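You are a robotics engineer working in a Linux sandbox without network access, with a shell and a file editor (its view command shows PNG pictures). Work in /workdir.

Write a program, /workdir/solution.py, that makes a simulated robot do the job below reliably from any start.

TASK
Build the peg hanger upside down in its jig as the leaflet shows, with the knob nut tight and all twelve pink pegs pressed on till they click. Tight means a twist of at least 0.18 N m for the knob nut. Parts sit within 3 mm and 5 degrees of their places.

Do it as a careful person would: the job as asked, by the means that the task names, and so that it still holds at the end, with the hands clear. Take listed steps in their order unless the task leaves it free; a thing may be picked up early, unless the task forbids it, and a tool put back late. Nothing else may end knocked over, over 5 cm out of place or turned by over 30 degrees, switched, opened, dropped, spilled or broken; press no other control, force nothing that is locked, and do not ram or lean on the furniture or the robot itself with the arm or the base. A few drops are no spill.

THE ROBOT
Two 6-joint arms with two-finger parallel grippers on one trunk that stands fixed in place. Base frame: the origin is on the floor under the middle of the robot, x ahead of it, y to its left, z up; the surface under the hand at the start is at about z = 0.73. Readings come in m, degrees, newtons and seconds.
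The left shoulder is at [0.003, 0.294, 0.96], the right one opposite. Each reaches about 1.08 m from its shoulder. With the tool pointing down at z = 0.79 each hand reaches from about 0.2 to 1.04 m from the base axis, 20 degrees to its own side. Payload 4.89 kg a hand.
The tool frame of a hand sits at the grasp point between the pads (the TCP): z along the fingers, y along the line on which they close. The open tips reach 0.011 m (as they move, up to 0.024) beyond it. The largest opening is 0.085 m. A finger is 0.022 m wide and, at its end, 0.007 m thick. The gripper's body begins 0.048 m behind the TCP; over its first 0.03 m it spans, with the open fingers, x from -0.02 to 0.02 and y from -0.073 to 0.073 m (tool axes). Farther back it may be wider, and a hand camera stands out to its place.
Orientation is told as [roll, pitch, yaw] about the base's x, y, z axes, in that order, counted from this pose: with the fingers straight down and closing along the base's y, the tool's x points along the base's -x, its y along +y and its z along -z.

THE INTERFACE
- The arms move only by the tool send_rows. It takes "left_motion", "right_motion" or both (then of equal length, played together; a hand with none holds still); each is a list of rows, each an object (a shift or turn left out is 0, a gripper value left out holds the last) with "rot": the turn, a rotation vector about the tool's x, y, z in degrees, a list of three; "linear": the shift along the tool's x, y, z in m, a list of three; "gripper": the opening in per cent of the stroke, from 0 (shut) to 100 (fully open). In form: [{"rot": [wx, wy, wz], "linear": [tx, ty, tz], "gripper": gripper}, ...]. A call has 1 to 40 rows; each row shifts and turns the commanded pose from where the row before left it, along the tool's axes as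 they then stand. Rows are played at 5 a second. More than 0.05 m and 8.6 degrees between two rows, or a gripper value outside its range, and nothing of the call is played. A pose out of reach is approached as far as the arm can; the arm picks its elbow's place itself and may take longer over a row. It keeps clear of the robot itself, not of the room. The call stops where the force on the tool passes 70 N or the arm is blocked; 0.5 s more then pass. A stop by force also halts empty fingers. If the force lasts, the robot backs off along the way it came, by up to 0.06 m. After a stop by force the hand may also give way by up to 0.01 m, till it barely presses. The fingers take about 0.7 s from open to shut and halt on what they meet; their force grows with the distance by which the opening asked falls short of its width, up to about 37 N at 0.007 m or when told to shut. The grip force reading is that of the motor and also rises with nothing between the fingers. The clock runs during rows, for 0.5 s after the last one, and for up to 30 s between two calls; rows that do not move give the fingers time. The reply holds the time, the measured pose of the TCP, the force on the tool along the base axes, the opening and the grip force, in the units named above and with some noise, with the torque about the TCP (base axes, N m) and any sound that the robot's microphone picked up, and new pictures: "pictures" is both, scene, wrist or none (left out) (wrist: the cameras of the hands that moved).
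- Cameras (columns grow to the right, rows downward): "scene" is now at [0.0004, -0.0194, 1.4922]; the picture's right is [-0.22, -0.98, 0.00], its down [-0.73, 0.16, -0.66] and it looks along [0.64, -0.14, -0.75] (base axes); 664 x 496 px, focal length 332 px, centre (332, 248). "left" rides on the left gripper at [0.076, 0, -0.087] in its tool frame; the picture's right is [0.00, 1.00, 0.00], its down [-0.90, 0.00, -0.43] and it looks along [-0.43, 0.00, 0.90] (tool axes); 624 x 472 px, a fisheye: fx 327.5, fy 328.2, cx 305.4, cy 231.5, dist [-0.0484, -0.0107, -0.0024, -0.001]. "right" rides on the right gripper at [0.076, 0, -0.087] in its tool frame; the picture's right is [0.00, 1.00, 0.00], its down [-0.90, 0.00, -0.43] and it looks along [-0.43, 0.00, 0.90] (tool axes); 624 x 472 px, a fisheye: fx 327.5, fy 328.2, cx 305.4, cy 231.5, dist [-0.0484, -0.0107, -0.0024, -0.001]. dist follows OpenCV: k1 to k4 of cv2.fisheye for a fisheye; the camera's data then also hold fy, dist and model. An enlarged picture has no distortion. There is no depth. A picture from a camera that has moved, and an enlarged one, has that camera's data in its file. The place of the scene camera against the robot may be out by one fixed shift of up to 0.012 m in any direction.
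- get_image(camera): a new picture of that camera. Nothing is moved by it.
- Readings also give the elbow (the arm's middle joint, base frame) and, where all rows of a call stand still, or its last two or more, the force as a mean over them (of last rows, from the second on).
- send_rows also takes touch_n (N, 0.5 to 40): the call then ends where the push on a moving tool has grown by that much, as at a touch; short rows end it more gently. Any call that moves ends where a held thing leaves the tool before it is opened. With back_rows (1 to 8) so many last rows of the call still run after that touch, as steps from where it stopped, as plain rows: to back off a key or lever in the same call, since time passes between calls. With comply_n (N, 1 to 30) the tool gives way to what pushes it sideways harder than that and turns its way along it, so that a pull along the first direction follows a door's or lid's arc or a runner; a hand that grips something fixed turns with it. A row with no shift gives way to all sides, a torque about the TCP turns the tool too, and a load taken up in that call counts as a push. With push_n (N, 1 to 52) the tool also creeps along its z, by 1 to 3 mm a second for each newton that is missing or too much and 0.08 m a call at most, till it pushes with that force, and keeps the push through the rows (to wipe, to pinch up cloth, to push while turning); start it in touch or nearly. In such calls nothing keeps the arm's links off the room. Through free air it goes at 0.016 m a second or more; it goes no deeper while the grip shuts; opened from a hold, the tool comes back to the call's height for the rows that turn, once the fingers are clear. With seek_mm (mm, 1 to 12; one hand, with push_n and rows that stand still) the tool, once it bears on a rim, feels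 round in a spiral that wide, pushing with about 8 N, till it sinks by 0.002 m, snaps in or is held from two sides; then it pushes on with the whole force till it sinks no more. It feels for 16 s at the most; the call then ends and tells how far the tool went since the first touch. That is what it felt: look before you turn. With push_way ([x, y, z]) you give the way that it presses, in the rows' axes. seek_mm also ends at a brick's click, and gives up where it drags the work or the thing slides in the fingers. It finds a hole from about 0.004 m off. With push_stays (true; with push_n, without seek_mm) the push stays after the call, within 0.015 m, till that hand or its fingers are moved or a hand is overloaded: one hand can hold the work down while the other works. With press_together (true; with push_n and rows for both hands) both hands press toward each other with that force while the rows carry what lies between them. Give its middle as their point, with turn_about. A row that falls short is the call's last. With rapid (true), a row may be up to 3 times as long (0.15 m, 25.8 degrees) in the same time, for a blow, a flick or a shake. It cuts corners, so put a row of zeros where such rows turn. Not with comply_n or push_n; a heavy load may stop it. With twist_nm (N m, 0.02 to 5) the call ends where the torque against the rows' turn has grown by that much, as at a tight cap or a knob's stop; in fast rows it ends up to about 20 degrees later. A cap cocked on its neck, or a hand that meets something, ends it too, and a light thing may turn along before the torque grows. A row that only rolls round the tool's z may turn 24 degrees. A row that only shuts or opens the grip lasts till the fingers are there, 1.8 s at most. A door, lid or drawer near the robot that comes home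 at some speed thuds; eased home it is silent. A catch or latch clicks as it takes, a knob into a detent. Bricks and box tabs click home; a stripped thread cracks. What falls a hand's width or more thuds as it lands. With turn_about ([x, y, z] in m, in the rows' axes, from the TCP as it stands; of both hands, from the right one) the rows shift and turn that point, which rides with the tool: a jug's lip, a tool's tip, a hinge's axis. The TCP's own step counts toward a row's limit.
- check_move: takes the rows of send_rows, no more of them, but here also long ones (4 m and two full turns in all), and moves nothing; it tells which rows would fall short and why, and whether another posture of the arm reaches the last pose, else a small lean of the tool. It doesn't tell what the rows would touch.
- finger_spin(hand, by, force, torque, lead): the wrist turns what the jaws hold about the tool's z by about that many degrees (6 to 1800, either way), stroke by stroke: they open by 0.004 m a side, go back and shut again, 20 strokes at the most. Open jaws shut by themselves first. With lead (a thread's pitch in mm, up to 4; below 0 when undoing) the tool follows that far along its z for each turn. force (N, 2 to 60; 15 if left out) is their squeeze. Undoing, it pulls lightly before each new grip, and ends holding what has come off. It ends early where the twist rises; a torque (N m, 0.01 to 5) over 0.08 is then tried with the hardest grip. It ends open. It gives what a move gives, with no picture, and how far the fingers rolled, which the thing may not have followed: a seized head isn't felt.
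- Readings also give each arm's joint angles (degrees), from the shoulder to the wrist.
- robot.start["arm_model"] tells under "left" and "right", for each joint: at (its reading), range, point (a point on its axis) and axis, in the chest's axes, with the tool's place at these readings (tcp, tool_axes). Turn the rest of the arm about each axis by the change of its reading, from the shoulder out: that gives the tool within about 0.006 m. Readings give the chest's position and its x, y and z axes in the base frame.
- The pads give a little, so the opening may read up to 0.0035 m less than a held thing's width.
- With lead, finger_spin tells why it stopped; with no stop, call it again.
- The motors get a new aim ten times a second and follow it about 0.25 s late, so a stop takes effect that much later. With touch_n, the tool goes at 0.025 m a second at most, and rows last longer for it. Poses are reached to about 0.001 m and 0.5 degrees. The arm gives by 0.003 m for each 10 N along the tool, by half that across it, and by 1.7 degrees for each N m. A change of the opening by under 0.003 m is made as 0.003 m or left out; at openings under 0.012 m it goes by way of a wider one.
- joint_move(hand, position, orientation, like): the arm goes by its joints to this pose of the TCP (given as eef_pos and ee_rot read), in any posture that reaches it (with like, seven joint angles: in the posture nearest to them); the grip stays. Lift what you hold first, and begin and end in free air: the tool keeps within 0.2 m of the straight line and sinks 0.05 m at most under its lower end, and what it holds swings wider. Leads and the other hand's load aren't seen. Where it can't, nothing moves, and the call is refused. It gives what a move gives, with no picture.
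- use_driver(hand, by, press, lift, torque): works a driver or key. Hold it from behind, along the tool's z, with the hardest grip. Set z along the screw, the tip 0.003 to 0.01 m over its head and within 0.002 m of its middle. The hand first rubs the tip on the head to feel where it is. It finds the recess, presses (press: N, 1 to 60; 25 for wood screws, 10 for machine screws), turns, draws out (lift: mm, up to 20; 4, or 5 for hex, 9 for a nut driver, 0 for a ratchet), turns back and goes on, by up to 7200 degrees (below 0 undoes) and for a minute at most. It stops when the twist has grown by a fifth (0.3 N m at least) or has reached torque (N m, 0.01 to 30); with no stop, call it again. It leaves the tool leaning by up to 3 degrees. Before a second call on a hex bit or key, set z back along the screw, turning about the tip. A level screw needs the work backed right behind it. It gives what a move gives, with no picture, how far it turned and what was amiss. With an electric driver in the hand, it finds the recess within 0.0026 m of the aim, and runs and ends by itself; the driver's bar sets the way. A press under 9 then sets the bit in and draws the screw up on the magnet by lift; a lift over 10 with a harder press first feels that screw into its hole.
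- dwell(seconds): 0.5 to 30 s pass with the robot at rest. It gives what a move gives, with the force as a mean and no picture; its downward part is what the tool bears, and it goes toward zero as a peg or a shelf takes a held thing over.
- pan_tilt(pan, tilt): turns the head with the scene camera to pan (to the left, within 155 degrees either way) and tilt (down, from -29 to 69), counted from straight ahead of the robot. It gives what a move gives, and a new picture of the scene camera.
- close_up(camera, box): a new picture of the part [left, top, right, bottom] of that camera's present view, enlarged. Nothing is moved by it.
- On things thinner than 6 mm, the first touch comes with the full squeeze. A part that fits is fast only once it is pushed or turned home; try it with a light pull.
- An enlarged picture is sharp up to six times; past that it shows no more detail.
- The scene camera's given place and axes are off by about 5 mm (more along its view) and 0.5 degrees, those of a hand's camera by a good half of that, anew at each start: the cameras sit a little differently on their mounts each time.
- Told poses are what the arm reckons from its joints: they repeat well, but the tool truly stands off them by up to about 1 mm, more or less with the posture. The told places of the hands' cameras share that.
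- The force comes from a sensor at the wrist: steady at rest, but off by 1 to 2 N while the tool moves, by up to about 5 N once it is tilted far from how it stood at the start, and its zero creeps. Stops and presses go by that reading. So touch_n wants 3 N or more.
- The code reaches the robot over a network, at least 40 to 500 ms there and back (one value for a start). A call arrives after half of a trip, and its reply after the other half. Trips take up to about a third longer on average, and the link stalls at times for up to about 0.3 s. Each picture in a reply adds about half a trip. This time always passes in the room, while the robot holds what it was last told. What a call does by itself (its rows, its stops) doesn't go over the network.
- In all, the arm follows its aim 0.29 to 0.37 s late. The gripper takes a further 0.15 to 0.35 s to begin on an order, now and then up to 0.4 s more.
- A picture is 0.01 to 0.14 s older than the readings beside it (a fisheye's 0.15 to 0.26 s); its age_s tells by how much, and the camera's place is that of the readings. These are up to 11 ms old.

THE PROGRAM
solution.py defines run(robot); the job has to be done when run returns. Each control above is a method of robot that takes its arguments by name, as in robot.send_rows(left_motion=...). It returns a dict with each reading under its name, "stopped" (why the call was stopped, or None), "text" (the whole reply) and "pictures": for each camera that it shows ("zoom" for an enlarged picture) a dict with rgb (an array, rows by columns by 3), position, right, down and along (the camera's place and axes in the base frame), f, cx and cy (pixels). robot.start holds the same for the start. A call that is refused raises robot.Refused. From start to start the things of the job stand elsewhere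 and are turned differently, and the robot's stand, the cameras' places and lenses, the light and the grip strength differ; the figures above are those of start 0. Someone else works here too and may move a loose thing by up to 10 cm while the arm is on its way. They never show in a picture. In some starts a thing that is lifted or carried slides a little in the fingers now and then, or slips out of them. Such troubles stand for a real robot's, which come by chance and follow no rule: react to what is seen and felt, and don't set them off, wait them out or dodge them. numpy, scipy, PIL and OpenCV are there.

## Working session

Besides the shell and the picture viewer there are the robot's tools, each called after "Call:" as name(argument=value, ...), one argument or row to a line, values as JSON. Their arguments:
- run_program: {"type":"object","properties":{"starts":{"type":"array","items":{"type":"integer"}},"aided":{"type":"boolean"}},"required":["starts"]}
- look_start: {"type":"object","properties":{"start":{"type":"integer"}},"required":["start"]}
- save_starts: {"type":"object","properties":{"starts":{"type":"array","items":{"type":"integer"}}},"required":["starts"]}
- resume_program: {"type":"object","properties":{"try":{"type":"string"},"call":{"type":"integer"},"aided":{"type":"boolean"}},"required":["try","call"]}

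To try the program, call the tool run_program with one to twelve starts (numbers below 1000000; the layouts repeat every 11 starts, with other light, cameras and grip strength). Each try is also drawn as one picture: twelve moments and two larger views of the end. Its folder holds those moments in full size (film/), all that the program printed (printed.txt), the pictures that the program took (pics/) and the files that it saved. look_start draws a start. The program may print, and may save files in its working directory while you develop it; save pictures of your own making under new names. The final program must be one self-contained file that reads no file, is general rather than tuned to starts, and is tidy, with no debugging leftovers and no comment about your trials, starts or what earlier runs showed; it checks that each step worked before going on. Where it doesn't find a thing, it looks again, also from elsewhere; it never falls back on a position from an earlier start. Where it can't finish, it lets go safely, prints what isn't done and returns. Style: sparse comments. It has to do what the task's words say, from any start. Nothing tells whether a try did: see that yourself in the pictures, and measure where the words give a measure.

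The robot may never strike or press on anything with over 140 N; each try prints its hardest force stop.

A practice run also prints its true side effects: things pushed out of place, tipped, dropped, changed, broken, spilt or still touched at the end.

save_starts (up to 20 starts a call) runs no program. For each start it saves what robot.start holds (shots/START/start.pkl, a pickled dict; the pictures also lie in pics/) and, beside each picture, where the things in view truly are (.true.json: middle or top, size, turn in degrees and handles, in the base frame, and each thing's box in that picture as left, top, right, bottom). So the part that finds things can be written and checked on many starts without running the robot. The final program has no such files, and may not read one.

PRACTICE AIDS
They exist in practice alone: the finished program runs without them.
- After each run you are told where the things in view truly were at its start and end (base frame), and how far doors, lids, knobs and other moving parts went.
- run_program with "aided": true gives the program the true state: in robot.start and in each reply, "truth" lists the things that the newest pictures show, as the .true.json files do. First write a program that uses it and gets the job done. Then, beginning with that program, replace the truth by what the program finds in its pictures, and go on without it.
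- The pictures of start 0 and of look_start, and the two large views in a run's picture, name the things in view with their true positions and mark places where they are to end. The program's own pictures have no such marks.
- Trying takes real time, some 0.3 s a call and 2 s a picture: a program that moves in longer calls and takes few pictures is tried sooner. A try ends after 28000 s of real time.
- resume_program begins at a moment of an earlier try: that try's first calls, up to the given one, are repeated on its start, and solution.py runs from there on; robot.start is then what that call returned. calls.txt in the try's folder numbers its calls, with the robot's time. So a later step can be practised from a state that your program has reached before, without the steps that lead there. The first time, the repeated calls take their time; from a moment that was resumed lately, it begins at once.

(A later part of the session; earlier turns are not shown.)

```bash
cd /workdir; cat src/f_job.py
```

```text
# The job

LEANS = sorted({side * lean for lean in (0, 10, 20, *range(30, 63, 4)) for side in (1, -1)}, key=abs)
RELEASE, ROOMY, NARROW = 5 * MM, 3 * MM, 1 * MM
THINKING_TIME, TRIES_PER_PART = 60, 16
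NUT_TWIST, THREAD_PITCH, NUT_TRAVEL = 0.3, 1.25, 7.5 * MM


class Grasp:
    """A way to take a part. The skew is how the closing pads move it."""

    def __init__(self, hand, part, pose, width, cost, skew=np.eye(4)):
        self.hand, self.part, self.pose, self.width, self.cost = hand, part, pose, width, cost
        self.held, self.square = inv(pose) @ skew @ part.pose, np.allclose(skew, np.eye(4))
        self.opening = self.entry = self.exit = self.seat = self.target = None


def lean_of(pose):
    return 180 - tilt(pose)


def apart_from(part, things):
    return [thing for thing in things if not collides(part.skin, [thing], 2 * MM)]


def turned_ways(kind, pose):
    return [pose @ turn(Z, yaw) for yaw in range(0, 360, kind.period if kind.period > 60 else 30)]


class Job(Bench):
    tight, deadline, intent, clearance = False, np.inf, None, ROOMY

    def grasps(self, hand, part, most_lean=90, holds=None, skews=(0,)):
        kind = part.shape
        if kind is COVER and tilt(part.pose) > 170:
            yield from self.rim_grasps(hand, part)
            return
        ledge = apply(part.pose, kind.corners)[:, 2].min() + kind.ledge
        for (point, way, width, cost), side, angle in product(holds or kind.holds, (1, -1), skews):
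            skew = pivoted(apply(part.pose, point), Z, angle)
            closing = (skew @ part.pose)[:3, :3] @ way * side
            if abs(closing[2]) > 0.7:
                continue
            level = tool_pose(apply(part.pose, point), bearing(closing) - 90, swing(closing * (1, 1, 0), closing))
            pads = np.vstack([solid.corners for solid in gripper(width).solids[:2]])
            floor = max(ledge, level[2, 3] - 4 * MM) if tilt(part.pose) > 45 else ledge
            for lean in (lean for lean in LEANS if abs(lean) < most_lean):
                pose = level @ turn(Y, lean) @ shift(0, 0, kind.depth - tip_reach(width))
                pose = raised(pose, max(0, floor - apply(pose, pads)[:, 2].min()))
                _, roll, _, able = hand.posture(pose)
                if able and not hand.failed_at(pose):
                    hole_unseen = kind is ARM and side < 0
                    yield Grasp(hand, part, pose, width, cost + lean_of(pose) + abs(angle) + 8 * hole_unseen
                                + 0.01 * abs(roll) + 40 * (hand is not self.hands_for(part.centre)[0]), skew)

    def pinches(self, hand, part):
        """Grasps anywhere along a lying peg, and at a slant to it."""
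        if part.shape is PEG and tilt(part.pose) > 45:
            for grasp in self.grasps(hand, part, 60, PEG_PINCHES, range(-60, 61, 15)):
                if 6 * MM < apply(inv(grasp.held), tip_reach(grasp.width) * Z)[2] < 54 * MM:
                    yield grasp

    def rim_grasps(self, hand, part):
        """Grasps of an upturned cover with one finger slid under its rim."""
        fingers = gripper(17 * MM).skin
        for way, side in product(range(0, 360, 15), (90, -90)):
            edge = apply(part.pose, part.local(part.pose[:3, 3] + 0.037 * heading(way)) * (1, 1, 0))
            hinge = heading(way + 90)
            pose = tool_pose(edge - 2 * MM * Z, way + side, 54 * hinge) @ shift(0, 0, 2 * MM - tip_reach(0))
            grasp = Grasp(hand, part, pose, 3.5 * MM, 40 * (hand is not self.hands_for(edge)[0]),
                          pivoted(edge, hinge, -36))
            grasp.opening, grasp.exit = 17 * MM, [raised(pose, 0.07)]
            grasp.entry = [shift(0.025 * heading(way) + rise * Z) @ pose for rise in (0.03, 0)]
            way_in = hand.route([*grasp.exit, raised(grasp.entry[0], 0.06), *grasp.entry, pose, *grasp.exit], 0.012)
            if not hand.failed_at(pose) and self.clear(hand, [raised(step, 4 * MM) for step in way_in], fingers,
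                                                       self.things(part), 3 * MM):
                yield grasp

    def way_out(self, hand, pose, *checks):
        """Two corners of the shortest way to where the hand can rise; a check is points, things and a margin."""
        def free(start, end):
            poses = hand.path(start, end, 0.012)
            return (not any(collides(apply(step, points), *rest) for step in poses for points, *rest in checks)
                    and all(self.reaches(hand, step) for step in poses))

        starts = [shift(rise) @ pose for rise in (0.022 * Z, 0.009 * Z, -0.018 * pose[:3, 2], self.clearance * Z)]
        for start in starts:
            if free(pose, start) and free(start, raised(start, 0.12)):
                return [start, start]
        outward, righting = bearing(self.from_hub(pose[:3, 3])), unit(swing(Z, -pose[2, :3]))
        lanes = [(start, start, 0.011 * heading(outward + angle), turn(righting, rate)) for start in starts
                 if free(pose, start) for rate in (0, 2.5) for angle in sorted(range(-150, 181, 30), key=abs)]
        for _ in range(15):
            lanes = [(start, shift(way) @ end @ roll, way, roll) for start, end, way, roll in lanes
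                     if free(end, shift(way) @ end @ roll)]
            for start, end, way, _ in lanes:
                if all(free(foot, raised(foot, 0.12)) for foot in (shift(-way / 2) @ end, end)):
                    return [start, end]

    def find_access(self, grasp, but=None):
        """Finds an opening for the grasp, a way in, and a way out with the part."""
        hand, part, others, gap = grasp.hand, grasp.part, self.things(but or grasp.part), self.clearance
        shut, start = gripper(grasp.width).skin, raised(grasp.pose, gap)
        if grasp.exit or not self.clear(hand, [start], shut, others, gap):
            return bool(grasp.exit)
        for grasp.opening in grasp.width + MM * np.array((18, 8) if grasp.square else (18, 30, 45, 60)):
            fingers = gripper(grasp.opening).skin
            if not collides(apply(start, fingers), [part, *others], gap):
                way = self.way_out(hand, grasp.pose, (fingers, others, gap), (fingers, [part], MM))
                if way:
                    grasp.entry, load = way[::-1], apply(grasp.held, part.shape.skin)
                    grasp.exit = self.way_out(hand, grasp.pose, (load, apart_from(part, others), 0),
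                                              (shut, others, gap), (load, others, -4 * MM))
                    break
        return bool(grasp.exit)

    def placings(self, hand, held, width, targets, most_lean, but=None):
        """Those of the targets (cost, pose, seat) that the hand can set the held part into, the cheapest first."""
        options, roll, things = [], hand.posture(hand.aim)[1], self.things(but)
        pegs = [seat for seat in self.seats if seat.filled and seat.shape is PEG]
        tools = np.reshape([pose for _, pose, _ in targets], (-1, 4, 4)) @ inv(held)
        for k in np.flatnonzero(angle_between(tools[:, :3, 2], -Z) <= most_lean):
            (cost, pose, _), tool = targets[k], tools[k]
            unseen = hidden(pose[None, :3, 3] + 0.012 * Z, (tool @ hand.mount)[:3, 3] + 0.02 * Z, pegs)[0]
            options.append((cost + lean_of(tool) + 0.03 * abs(hand.posture(tool)[1] - roll) + 20 * unseen, k))
        fingers = gripper(width + 2 * RELEASE).skin
        for _, k in sorted(options)[:150]:
            way = [raised(tools[k], height * MM) for height in (3, 20, 40, 70)]
            if not hand.failed_at(tools[k]) and self.clear(hand, way, fingers, things, 3 * MM):
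                yield targets[k][1:]

    def seat_targets(self, seats, part):
        """Far seats come first, so that later parts are not carried across filled ones."""
        strays = [other for other in self.loose if other is not part]
        return [(-60 * norm(seat.centre - part.centre), pose, seat) for seat in seats
                if not collides(seat.skin, strays, 2 * MM) for pose in turned_ways(seat.shape, seat.target)]

    def crowded(self, points, margin, but=None):
        return collides(points, [thing for thing in self.things(but) if thing.shape is not TOP], margin)

    def spot_targets(self, kind, rest, place, but=None):
        """Ways to put the part down on a free stretch of the bench, where it is easier to take."""
        spots = [spot for spot in self.spots if norm(self.from_hub(spot)) > JIG_RADIUS + 0.085]
        poses = [laid(kind, way, spot, yaw)
                 for spot, way, yaw in product(spots, turned_ways(kind, rest), range(0, 360, 30))]
        drops = (6, 13) if kind.topples and tilt(rest) else (0,)
        return [(100 * norm(pose[:3, 3] - place) + 10 * drop, raised(pose, drop * MM), None) for pose in poses
                if not self.crowded(apply(pose, kind.skin), 22 * MM, but) for drop in drops]

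    def moves(self, parts, seats, aims, but=None, source=None):
        """Grasps, each with a target; an aim is a way to rest (None for a seat) and the most that the tool leans."""
        kind = seats[0].shape
        grasps = [grasp for part in parts for hand in self.hands for grasp in (source or self.grasps)(hand, part)]
        grasps.sort(key=lambda grasp: grasp.cost + 30 * norm(self.from_hub(grasp.part.centre)))
        accessible = lru_cache(None)(self.find_access)

        @lru_cache(None)
        def targets(part, aim):
            rest = aims[aim][0]
            if rest is None:
                return self.seat_targets(seats, part)
            return self.spot_targets(kind, rest, part.centre, but or part)

        for aim, (rest, most_lean) in enumerate(aims):
            ups = np.array([way[2, :3] for way in turned_ways(kind, np.eye(4) if rest is None else rest)])
            for grasp in grasps:
                lean = max(lean_of(grasp.pose), angle_between(ups, -grasp.held[2, :3]).min())
                if lean <= most_lean and process_time() < self.deadline and accessible(grasp, but):
                    ends = self.placings(grasp.hand, grasp.held, grasp.width, targets(grasp.part, aim), most_lean,
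                                         but or grasp.part)
                    for grasp.target, grasp.seat in islice(ends, 30):
                        yield grasp

    def covered(self, part):
        return hidden(part.skin, part.centre + Z, self.jig[:1]).any()

    def hemmed_in(self, part, most_lean, but=None):
        return not any(self.find_access(grasp, but)
                       for hand in self.hands for grasp in self.grasps(hand, part, most_lean))

    def tops(self, part):
        """Places on top of the part that a finger tip can bear on."""
        for share in (0, 0.35, -0.35) + (0.58, -0.58, 0.72, -0.72) * (part.shape is not PEG):
            point = part.centre + share * part.shape.radius * part.length
            under = part.skin[norm((part.skin - point)[:, :2]) < 0.011, 2]
            on_a_pin = part.shape is ARM and tilt(part.pose) < 10 and np.ptp(under) > 15 * MM
            if not on_a_pin:
                yield np.array([*point[:2], under.max()])

    def touches(self, part, places):
        """Poses that set shut finger tips on the places, the most upright and the squarest first."""
        pads = np.vstack([solid.corners for solid in gripper(0).solids[:2]])
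        for lean, askew, place, hand in product((0, 15, 27, 33, 39, 46, 54, 62), (0, 20, -20, 40, -40), places,
                                                self.hands_for(part.centre)):
            for way, yaw in product(range(0, 360, 15), (askew, askew + 180)[:1 + bool(lean)]):
                pose = tool_pose(0 * Z, way + yaw, lean * heading(way + 90))
                corners = apply(pose, pads)
                lowest = corners[corners[:, 2] < corners[:, 2].min() + MM].mean(0)
                yield Grasp(hand, part, shift(place - lowest) @ pose, 0, lean)

    def slides(self, part, move):
        """Whether the part can slide that way on what it rests on."""
        others = self.things(part)
        swept = np.vstack([part.skin + share * move[:3, 3] + 2 * MM * Z for share in np.arange(0, 1.1, 0.04)])
        return (swept[:, 0].min() >= min(self.front, part.skin[:, 0].min())
                and not collides(swept, apart_from(part, others), 2 * MM) and not collides(swept, others, -1.5 * MM))

    def drags(self, part, most_lean):
        """Ways to draw a hemmed-in part to where it can be gripped."""
        if not self.hemmed_in(part, most_lean):
            return
        others, fingers = self.things(part), gripper(0).skin

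        def frees(pull):
            short = Thing(part.shape, shift(0.8 * pull[:3, 3]) @ part.pose)
            return self.slides(part, pull) and not self.hemmed_in(short, most_lean, part)

        ways, distances = map(heading, bearing(self.frame[:, 0]) + np.arange(0, 360, 15)), np.arange(0.05, 0.27, 0.03)
        pulls = [pull for way in ways for pull in islice(filter(frees, map(shift, np.outer(distances, way))), 1)]
        pulls.sort(key=lambda pull: norm(pull[:3, 3]))
        for grasp in self.touches(part, self.tops(part)) if pulls else ():
            hand, over = grasp.hand, raised(grasp.pose, 5 * MM)
            if self.clear(hand, [over, grasp.pose], fingers, others, 2 * MM) and not hand.failed_at(grasp.pose):
                for pull in pulls:
                    way = hand.path(pull @ over, over, 0.012)
                    way += [raised(pose, -5 * MM) for pose in way]
                    way += [raised(pull @ over, height) for height in (0, 0.02, 0.05, 0.1)]
                    if self.clear(hand, way, fingers, others, 2 * MM):
                        grasp.opening, grasp.entry, grasp.target = 0, [pull @ over, over], pull @ part.pose
                        yield grasp

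    def nudges(self, part):
        """Ways to push a part along its length, so that its other end comes farther out from under the jig."""
        others, fingers = self.things(part), gripper(0).skin
        foot = np.array([*part.centre[:2], part.skin[:, 2].min() + 2.5 * MM])
        for distance, way in product((0.07, 0.05, 0.035, 0.02), (part.length, -part.length)):
            push, outward = shift(distance * way), unit(cross(cross(way, self.from_hub(foot)), way))
            gain = norm(self.from_hub(apply(push, part.skin))).max() - norm(self.from_hub(part.skin)).max()
            places = [foot - (part.shape.radius + 0.015) * way + side * MM * outward for side in (0, 5, 10)]
            for grasp in self.touches(part, places) if gain > 4 * MM and self.slides(part, push) else ():
                hand, end = grasp.hand, shift(6 * MM * way) @ push @ grasp.pose
                if not self.clear(hand, hand.path(grasp.pose, end, 0.012), fingers, others, NARROW):
                    continue
                tips = apply(grasp.pose, fingers) - part.centre
                bearing_on = tips[tips[:, 2] < 4 * MM] @ outward
                if (bearing_on.min() < -2 * MM < 2 * MM < bearing_on.max() and not hand.failed_at(grasp.pose)
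< truncated lines 247-366 >
...held), min(hand.width, grasp.width - 2.5 * MM)

    def inspect_load(self, hand, view):
        """Measures how the part sits in the fingers now; it may have slid or swung between the pads."""
        kind, screens = hand.load.shape, self.screens()
        pads = hand.pose @ shift(0, 0, tip_reach(hand.width) - kind.depth)
        held, axes = inv(pads) @ hand.pose @ hand.load.pose, turn(Z, bearing(hand.pose[:, 1]) - 90)

        def search(drops, swings, slack, reach):
            guesses = [raised(pads @ turn(Y, angle) @ held, -drop * MM) for drop, angle in product(drops, swings)]
            return best_fit(kind, guesses, [view], slack, reach, screens, edge_support,
                            axes=axes, pivot=inv(held)[:3, 3])

        score, pose = search((0, 1.3, 2.6, 4, 5.5), (0, -2.5, 2.5), (0.7, 0.4, 2, 0.3, 2, 0.5), 0)
        if score < CERTAIN:
            wider = search(range(-3, 16, 3), range(-18, 19, 6), (2, 0.5, 3, 0.5, 4, 10 if kind is NUT else 1), 3 * MM)
            if wider[0] > max(score, SURE) + 0.1:
                score, pose = wider
        if score < 0.7 * SURE:
            raise Setback(f'the {kind.name} was not recognised in the fingers')
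        hand.load.pose = inv(hand.pose) @ pose

    def line_up(self, hand, seat, turned):
        """Holds the part just over its seat, and returns the tool's pose with the part seated."""
        kind = seat.shape
        self.travel(hand, raised(seat.target @ turned @ inv(hand.load.pose), kind.entry + 0.016))
        self.last_place = seat.centre
        near = seat.base.skin[norm(seat.base.skin - seat.centre) < 0.06]
        view = hand.zoom(np.vstack([apply(hand.pose, hand.load.skin), near]))
        self.inspect_load(hand, view)
        target = seat.target
        if kind is PEG:
            screens = self.screens(seat.base) + [Thing(kind, hand.pose @ hand.load.pose)]
            target = fit(ARM, seat.base.pose, [view], (0.6, 0.6, 0.1, 0.01, 0.01, 0.2), 0, screens) @ seat.offset
        goal = target @ turned @ inv(hand.load.pose)
        if not self.clear(hand, [raised(goal, 3 * MM)], gripper(hand.width).skin, self.things(), 0):
            raise Setback(f'the {kind.name} has slid too far in the fingers')
        return goal

    def insert(self, hand, seat, target):
        kind, turned = seat.shape, inv(seat.target) @ target
        for attempt in range(4):
            goal, hand.sounds = self.line_up(hand, seat, turned), ''

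            def gap():
                return hand.pose[2, 3] - goal[2, 3]

            hand.move(raised(goal, kind.entry + 0.008), step=0.004)
            hand.move(raised(goal, -4 * MM), step=0.002, touch_n=5)
            if kind is PEG:
                if gap() < kind.entry + 7 * MM and self.snap_on(hand, 32 + 6 * attempt):
                    return
            else:
                if gap() > 3 * MM:
                    hand.press(8, seek_mm=3)
                if gap() < max(3 * MM, 0.45 * kind.entry) and norm((hand.pose - goal)[:2, 3]) < 4 * MM:
                    return
            hand.move(raised(hand.aim, kind.entry + 0.01), step=0.005)
        raise Setback(f'the {kind.name} did not go on')

    def snap_on(self, hand, force):
        hand.press(force)
        if not hand.heard_snap():
            hand.press(48, seek_mm=3)
        return hand.heard_snap()

    def release(self, hand):
        top, finger_below = apply(hand.pose, hand.load.skin)[:, 2].max(), abs(hand.aim[2, 1]) > 0.3
        hand.grip(hand.width + (0.8 if finger_below else 2) * RELEASE)
        hand.settle()
        if finger_below:
            hand.move(shift(-0.035 * unit(hand.aim[:3, 2] * (1, 1, 0.25))) @ hand.aim, step=0.003)
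        hand.move(raised(hand.aim, max(top + 0.02 - hand.body.skin[:, 2].min(), 0.05)), step=0.02, rest=2)

    def examine(self, hand, seat):
        """The pose of the part at a seat, looked at from elsewhere too if need be; None if it is not there."""
        kind, screens, points = seat.shape, self.screens(seat), apply(seat.target, seat.shape.skin)
        if kind is PEG:
            guesses = [seat.target @ turn(Y, angle) for angle in range(-14, 15, 2)] + [raised(seat.target, kind.entry)]
            slack = (0.8, 0.8, 0.5, 4, 3, 3)
        else:
            guesses, slack = [seat.target @ turn(Z, yaw) for yaw in {0, 30 * (kind is NUT)}], (2, 2, 2, 2, 2, 10)
        views = [hand.zoom(points)]
        for angle in (70, -70, None):
            score, pose = best_fit(kind, guesses, views, slack, 3 * MM, screens, axes=seat.target, pivot=0 * Z)
            if angle is None or (score > SURE + 0.1 and seat.accepts(pose)):
                return pose if score > 0.8 * SURE else None
            eye = seat.centre + 0.1 * heading(bearing(self.from_hub(seat.centre)) + angle) + 0.19 * Z
            if self.aim_camera(hand, eye, seat.centre):
                views.append(hand.zoom(points))

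    def straighten(self, hand, seat):
        """Rights a peg that sits askew and presses it home."""
        target = seat.target
        grasps = sorted(self.grasps(hand, seat), key=lambda grasp: grasp.cost)
        grasp = next(filter(self.find_access, grasps), None)
        if grasp:
            self.travel(hand, raised(grasp.entry[0], 0.04), grasp.opening)
            self.seize(grasp)
            hand.move(target @ inv(seat.pose) @ hand.pose, step=0.002, touch_n=15)
            hand.press(35)
            self.release(hand)

    def verify(self, hand, seat):
        for _ in range(4):
            pose = self.examine(hand, seat)
            if pose is not None and seat.accepts(pose):
                return seat.note(pose)
            if pose is None or seat.shape is not PEG:
                seat.filled = False
                raise Setback(f'the {seat.shape.name} does not sit in its place')
            seat.pose = pose
            self.straighten(hand, seat)
        raise Stuck('a peg stays askew')

    def set_down(self, hand, target):
        kind = hand.load.shape
        self.travel(hand, raised(target @ inv(hand.load.pose), 0.018))
        self.last_place = target[:3, 3]
        with suppress(Setback):
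            self.inspect_load(hand, hand.zoom(apply(hand.pose, hand.load.skin)))
        goal = target @ inv(hand.load.pose)
        drop = apply(target, kind.corners)[:, 2].min() - self.frame[2, 3]
        hand.move(raised(goal, 0.01), raised(goal, -0.015 - drop), step=0.003, touch_n=4)
        self.loose.append(Thing(kind, raised(target, -drop)))
        self.release(hand)

    def put_aside(self, hand):
        """Sets down whatever the hand holds, on a free stretch of the bench."""
        kind = hand.load.shape
        for rest in kind.rests:
            targets = self.spot_targets(kind, rest, hand.pose[:3, 3])
            for target, _ in self.placings(hand, hand.load.pose, hand.width, targets, 64):
                return self.set_down(hand, target)
        raise Stuck(f'there is no room to put the {kind.name} down')

    def drag(self, grasp):
        hand, part, (end, over) = grasp.hand, grasp.part, grasp.entry
        hand.move(raised(end, 0.03), opening=0)
        hand.move(end, over, raised(grasp.pose, -5 * MM), step=0.005, touch_n=4)
        off = (hand.pose - grasp.pose)[:3, 3]
        if norm(off[:2]) < 4 * MM and -3 * MM < off[2] < 8 * MM:
            pull = grasp.target @ inv(part.pose)
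            hand.press(8, [hand.aim] * 3 + hand.path(hand.aim, pull @ hand.aim, 0.004), touch_n=14)
            part.pose = grasp.target
        hand.move(raised(hand.aim, max(over[2, 3] - hand.aim[2, 3], 3 * MM)), end, raised(end, 0.04), step=0.008)
        self.confirm(part, self.study(part))

    def nudge(self, grasp):
        hand, part, (end, *way_out) = grasp.hand, grasp.part, grasp.exit
        start, way_in = raised(grasp.entry[0], 0.03), [*grasp.entry, grasp.pose, end]
        hand.move(start, opening=0)
        if hand.move(*way_in, step=0.004, touch_n=6):
            part.pose = grasp.target
            hand.move(*way_out, raised(way_out[-1], 0.03), step=0.005, touch_n=18)
        else:
            hand.retrace(start, *way_in)
            self.note_failure()
        self.confirm(part, self.study(part))

    def fit_part(self, seats):
        grasp = self.approach(seats)
        if not grasp.width:
            return self.nudge(grasp) if grasp.exit else self.drag(grasp)
        hand, seat = grasp.hand, grasp.seat
        self.loose.remove(grasp.part)
        self.seize(grasp)
        if not hand.move(*grasp.exit, step=0.005, touch_n=18):
            hand.move(grasp.exit[0], grasp.pose, step=0.005, touch_n=18)
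            self.back_out(grasp, 'is caught')
        if seat is None:
            return self.set_down(hand, grasp.target)
        self.insert(hand, seat, grasp.target)
        seat.filled = True
        self.release(hand)
        self.verify(hand, seat)

    def audit(self, seats):
        hand = self.busy or self.right
        self.aim_camera(hand, self.hub.centre + (-0.03, 0, 0.33), self.hub.centre)
        for seat in seats:
            self.last_place = seat.centre
            self.verify(hand, seat)

    def let_go(self, hand):
        if hand.load:
            self.put_aside(hand)
        elif hand.read('gripper_force') > 10:
            hand.grip(hand.width + 2 * RELEASE)

    def recover(self, seats):
        """Frees the hand and finds the lost part, which may have fallen right into its seat."""
        hand = self.busy or self.right
        self.let_go(hand)
        here = hand.pose[:3, 3]
        for seat in seats:
            if not seat.filled and norm((seat.centre - here)[:2]) < 0.02:
                seat.filled = True
                with suppress(Setback):
                    return self.verify(hand, seat)
                seat.filled = False
        for place in (here, self.last_place):
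            self.survey(np.array([*place[:2], self.frame[2, 3]]))
            if self.missing(seats[0].shape) <= 0:
                return

    def note_failure(self):
        """A move that has failed twice is not planned again."""
        grasp, self.intent = self.intent, None
        if grasp:
            grasp.hand.failures += [grasp.pose] + [grasp.target @ inv(grasp.held)] * (not grasp.seat)

    def fill(self, seats, earlier=()):
        """Fills the seats, then looks them over once more, together with some earlier ones."""
        troubled, tries = False, Counter()
        while max(tries.values(), default=0) < TRIES_PER_PART:
            tries[sum(seat.filled for seat in self.seats)] += 1
            try:
                if troubled:
                    self.recover(seats)
                troubled = False
                empty = [seat for seat in [*earlier, *seats] if not seat.filled]
                if not empty:
                    return self.audit([*earlier, *seats])
                self.fit_part(empty)
                self.intent = None
            except Setback as setback:
                print(f'Trying again: {setback}.')
                self.note_failure()
                troubled = not troubled or bool(self.busy and self.busy.load)
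        raise Stuck(f'too many tries with the {seats[0].shape.name} failed')

    def tighten(self, seat):
        hand, turned = self.busy or self.right, 0
        self.let_go(hand)
        home = tool_pose(apply(seat.target, (3.5 * MM + tip_reach(0.033)) * Z))
        for _ in range(6):
            if norm((hand.aim - home)[:3, 3]) > 0.02:
                self.travel(hand, raised(home, 0.04), 0.05)
            hand.move(raised(home, max(NUT_TRAVEL - turned / 360 * THREAD_PITCH * MM, MM)), step=0.01, opening=0.05)
            turned += hand.spin(by=1440, lead=THREAD_PITCH, torque=0.8 * NUT_TWIST)
            if hand.reply['stopped'] and self.nip_up(hand, home):
                pose = self.examine(hand, seat)
                if pose is not None and seat.accepts(pose):
                    self.tight = True
                    return seat.note(pose)
        raise Setback('the knob nut did not come tight')

    def nip_up(self, hand, home):
        """Turns the nut on by small steps; true once it bears the full twist at rest."""
        grip = raised(home, max(hand.aim[2, 3] - home[2, 3], 0))
        hand.move(grip, opening=0.05, rest=2)
        slack, twist = hand.read('torque')[2], 0.0
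        hand.grip(0)
        for angle in range(4, 100, 4):
            hand.move(grip @ turn(Z, angle), rest=3)
            twist = hand.read('torque')[2] - slack
            if twist > NUT_TWIST:
                break
        hand.grip(0.05)
        hand.settle()
        hand.move(raised(hand.aim, 0.05), rest=2)
        return twist > 0.75 * NUT_TWIST

    def prepare(self):
        self.find_jig()
        persist(self.park, self.left)
        hub = persist(self.calibrate, self.right)
        self.lay_out(hub)
        self.end = min(bench_end(View(self.right.lens), self.frame), self.end + 0.02)
        self.lay_out(hub)
        arms = [Seat(ARM, self.hub, turn(Z, angle) @ shift(0.085, 0, 0)) for angle in range(0, 360, 60)]
        self.seats = [*arms, Seat(COVER, self.hub, shift(0, 0, 0.012)),
                      Seat(NUT, self.hub, shift(0, 0, 0.029 + NUT_TRAVEL)),
                      *(Seat(PEG, arm, shift(x, 0, 0.012)) for x in (0.003, 0.053) for arm in arms)]
        persist(self.survey, apply(self.frame, (0.02, -0.27, 0)))
        self.left.offset = (hub - persist(self.calibrate, self.left))[:3, 3]
        self.left.aim = shift(self.left.offset) @ self.left.aim
        self.last_place = apply(self.frame, (0.02, 0.27, 0))
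        persist(self.survey, self.last_place)
        self.take_stock()

    def build(self):
        self.prepare()
        arms, (cover, nut), inner, outer = self.seats[:6], self.seats[6:8], self.seats[8:14], self.seats[14:]
        self.fill(arms)
        self.fill([cover])
        self.fill([nut])
        nut.offset = raised(nut.offset, -NUT_TRAVEL)
        persist(self.tighten, nut)
        self.fill(inner)
        self.fill(outer, inner)

    def left_to_do(self):
        empty = Counter(seat.shape.name for seat in self.seats if not (seat.filled and seat.accepts(seat.pose)))
        steps = [f'fit {count} x {name}' for name, count in empty.items()] + ['tighten the knob nut'] * (not self.tight)
        return (', '.join(steps) or 'check the pegs') if self.seats else 'everything'

    def stand_clear(self):
        if self.busy:
            self.let_go(self.busy)
            self.park(self.busy)


def persist(step, *arguments):
    for _ in range(2):
        try:
            return step(*arguments)
        except Setback as setback:
            print(f'Trying again: {setback}.')
    return step(*arguments)


def run(robot):
    job = Job(robot)
    try:
        job.build()
        print('The hanger is built.')
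    except (Stuck, Setback) as trouble:
        print(f'Not finished: {trouble}. Left to do: {job.left_to_do()}.')
    try:
        persist(job.stand_clear)
    except (Stuck, Setback) as trouble:
        print(f'The hands are not clear: {trouble}.')
```

```bash
cd /workdir; sed -n 245,370p src/f_job.py
```

```text
                bearing_on = tips[tips[:, 2] < 4 * MM] @ outward
                if (bearing_on.min() < -2 * MM < 2 * MM < bearing_on.max() and not hand.failed_at(grasp.pose)
                        and not collides(tips + part.centre, [part], 2 * MM)):
                    way_in = self.way_out(hand, grasp.pose, (fingers, [part, *others], NARROW))
                    grasp.exit = way_in and self.way_out(hand, end, (fingers, others, NARROW))
                    if grasp.exit:
                        grasp.opening, grasp.entry, grasp.target = 0, way_in[::-1], push @ part.pose
                        grasp.exit.insert(0, end)
                        yield grasp

    def raise_onto_support(self, part):
        """A measured pose may lie a little within what the part rests on."""
        others = [thing for thing in self.things(part) if overlap(thing.extent, part.extent)]
        part.pose = min((raised(part.pose, lift * MM) for lift in np.arange(0, 4.1, 0.5)), key=lambda pose: sum(
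            thing.touches(apply(pose, part.shape.skin), -0.5 * MM) for thing in others))

    def plan(self, parts, seats, gentle_only=False):
        """A move that takes a part to a seat, or else sets it upright, or else lets the next move do so."""
        kind = seats[0].shape
        seating = [(None, 32)]
        righting, steep = ([(rest, lean) for rest in kind.rests[:1] + kind.topples] for lean in (51, 64))

        def shifts(*leans, source=None):
            aims = [(rest, lean) for lean in leans for rest in kind.rests if 89 < tilt(rest) < 91]
            for grasp in self.moves(parts, seats, aims, source=source):
                if any(self.moves([Thing(kind, grasp.target)], seats, righting, grasp.part)):
                    yield grasp

        for part in parts:
            self.raise_onto_support(part)
        in_the_open = [part for part in parts if not self.crowded(part.skin, 15 * MM, part)]
        gentle = [self.moves(parts, seats, seating), self.moves(in_the_open, seats, righting), shifts(21, 39)]
        bold = [self.moves(parts, seats, righting), shifts(39, 60, source=self.pinches),
                *(self.drags(part, lean) for lean in (16, 39) for part in parts),
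                shifts(51), self.moves(parts, seats, steep + [(None, 56)]), shifts(64)]
        cramped = [shifts(39, 60, source=self.pinches), shifts(51, 64), *map(self.nudges, filter(self.covered, parts))]
        for options in gentle if gentle_only else gentle + bold + cramped:
            self.deadline, self.clearance = process_time() + THINKING_TIME, NARROW if options in cramped else ROOMY
            self.intent, self.deadline, self.clearance = next(options, None), np.inf, ROOMY
            if self.intent:
                return self.intent
        self.last_place = parts[0].centre
        raise Setback(f'no way was found to take the {kind.name}')

    def study(self, part):
        """Looks closely, from several sides, at a part that may lie in any way."""
        kind, stance = part.shape, LOW if self.covered(part) else CLOSE
        views = [hand.zoom(part.skin, 20 * MM) for hand in self.circle(part.centre, stance)]
        if not views:
            return SURE
        place = np.array([*part.centre[:2], part.skin[:, 2].min()])
        guesses = [part.pose, *ways_to_lie(kind, place, bearing(part.length))]
        score, part.pose = self.likeliest(kind, guesses, views, 10 * MM, part)
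        return score

    def glance(self, hand, part):
        """Checks from where the hand is that the part is still there, and sharpens its pose."""
        kind, view, screens = part.shape, hand.zoom(part.skin), self.screens(part)
        if view.shows(part.skin, screens).mean() < 0.3:
            return SURE
        standing = tilt(part.pose) < 1
        guesses = [part.pose @ turn(Z, yaw) for yaw in {0, standing * kind.period / 2}]
        score, pose = best_fit(kind, guesses, [view], FLAT, 7 * MM, screens)
        if standing or not alike(pose, part.pose, 1.5 * MM, 3):
            part.pose = pose
        return score

    def confirm(self, part, score):
        self.last_place = part.centre
        if score < SURE:
            self.loose.remove(part)
            raise Setback(f'the {part.shape.name} is not where it was')

    def choose(self, seats):
        """Parts that have fallen over or onto the jig come first, if they can be taken yet."""
        kind = seats[0].shape
        parts = self.stock(kind) or self.search(kind)
        for part in parts:
            on_jig = part.centre[2] > self.hub.centre[2]
            if on_jig or tilt(part.pose) > 3:
                self.confirm(part, self.study(part))
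                with suppress(Setback):
                    return self.plan([part], seats, gentle_only=not on_jig)
        with suppress(Setback):
            return self.plan(parts, seats)
        for part in parts:
            self.confirm(part, self.study(part))
        return self.plan(self.search(kind) if self.missing(kind) > 0 else parts, seats)

    def approach(self, seats):
        """Brings a hand over the next part, and returns the grasp once a fresh picture bears it out."""
        grasp = self.choose(seats)
        for _ in range(3):
            self.travel(grasp.hand, raised(grasp.entry[0], 0.04), grasp.opening)
            pose = grasp.part.pose
            self.confirm(grasp.part, self.glance(grasp.hand, grasp.part))
            if grasp.part.pose is pose:
                return grasp
            former, grasp = grasp, self.plan([grasp.part], seats)
            if grasp.hand is former.hand and alike(former.entry[0], grasp.entry[0], 0.01, 20):
                return grasp
        self.travel(grasp.hand, raised(grasp.entry[0], 0.04), grasp.opening)
        return grasp

    def back_out(self, grasp, trouble):
        grasp.hand.grip(grasp.opening)
        grasp.hand.retrace(raised(grasp.entry[0], 0.03), *grasp.entry, grasp.pose)
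        raise Setback(f'the {grasp.part.shape.name} {trouble}')

    def seize(self, grasp):
        hand, kind = grasp.hand, grasp.part.shape
        hand.move(raised(grasp.entry[0], 0.03), opening=grasp.opening)
        hand.move(*grasp.entry, grasp.pose, step=0.01, touch_n=6)
        if norm((hand.pose - grasp.pose)[:3, 3]) < 4 * MM:
            hand.grip(0)
        if not -3.5 * MM < hand.width - grasp.width < (3.5 if grasp.square else 9) * MM:
            self.back_out(grasp, 'was not gripped')
        # The pads centre the part and square it up.
        held = inv(hand.pose) @ grasp.pose @ grasp.held
        held = turn(swing(held[:3, :3] @ grasp.held[1, :3], Y)) @ held
        held[1, 3] = grasp.held[1, 3]
        hand.load, hand.load_width = Thing(kind, held), min(hand.width, grasp.width - 2.5 * MM)

    def inspect_load(self, hand, view):
        """Measures how the part sits in the fingers now; it may have slid or swung between the pads."""
        kind, screens = hand.load.shape, self.screens()
```

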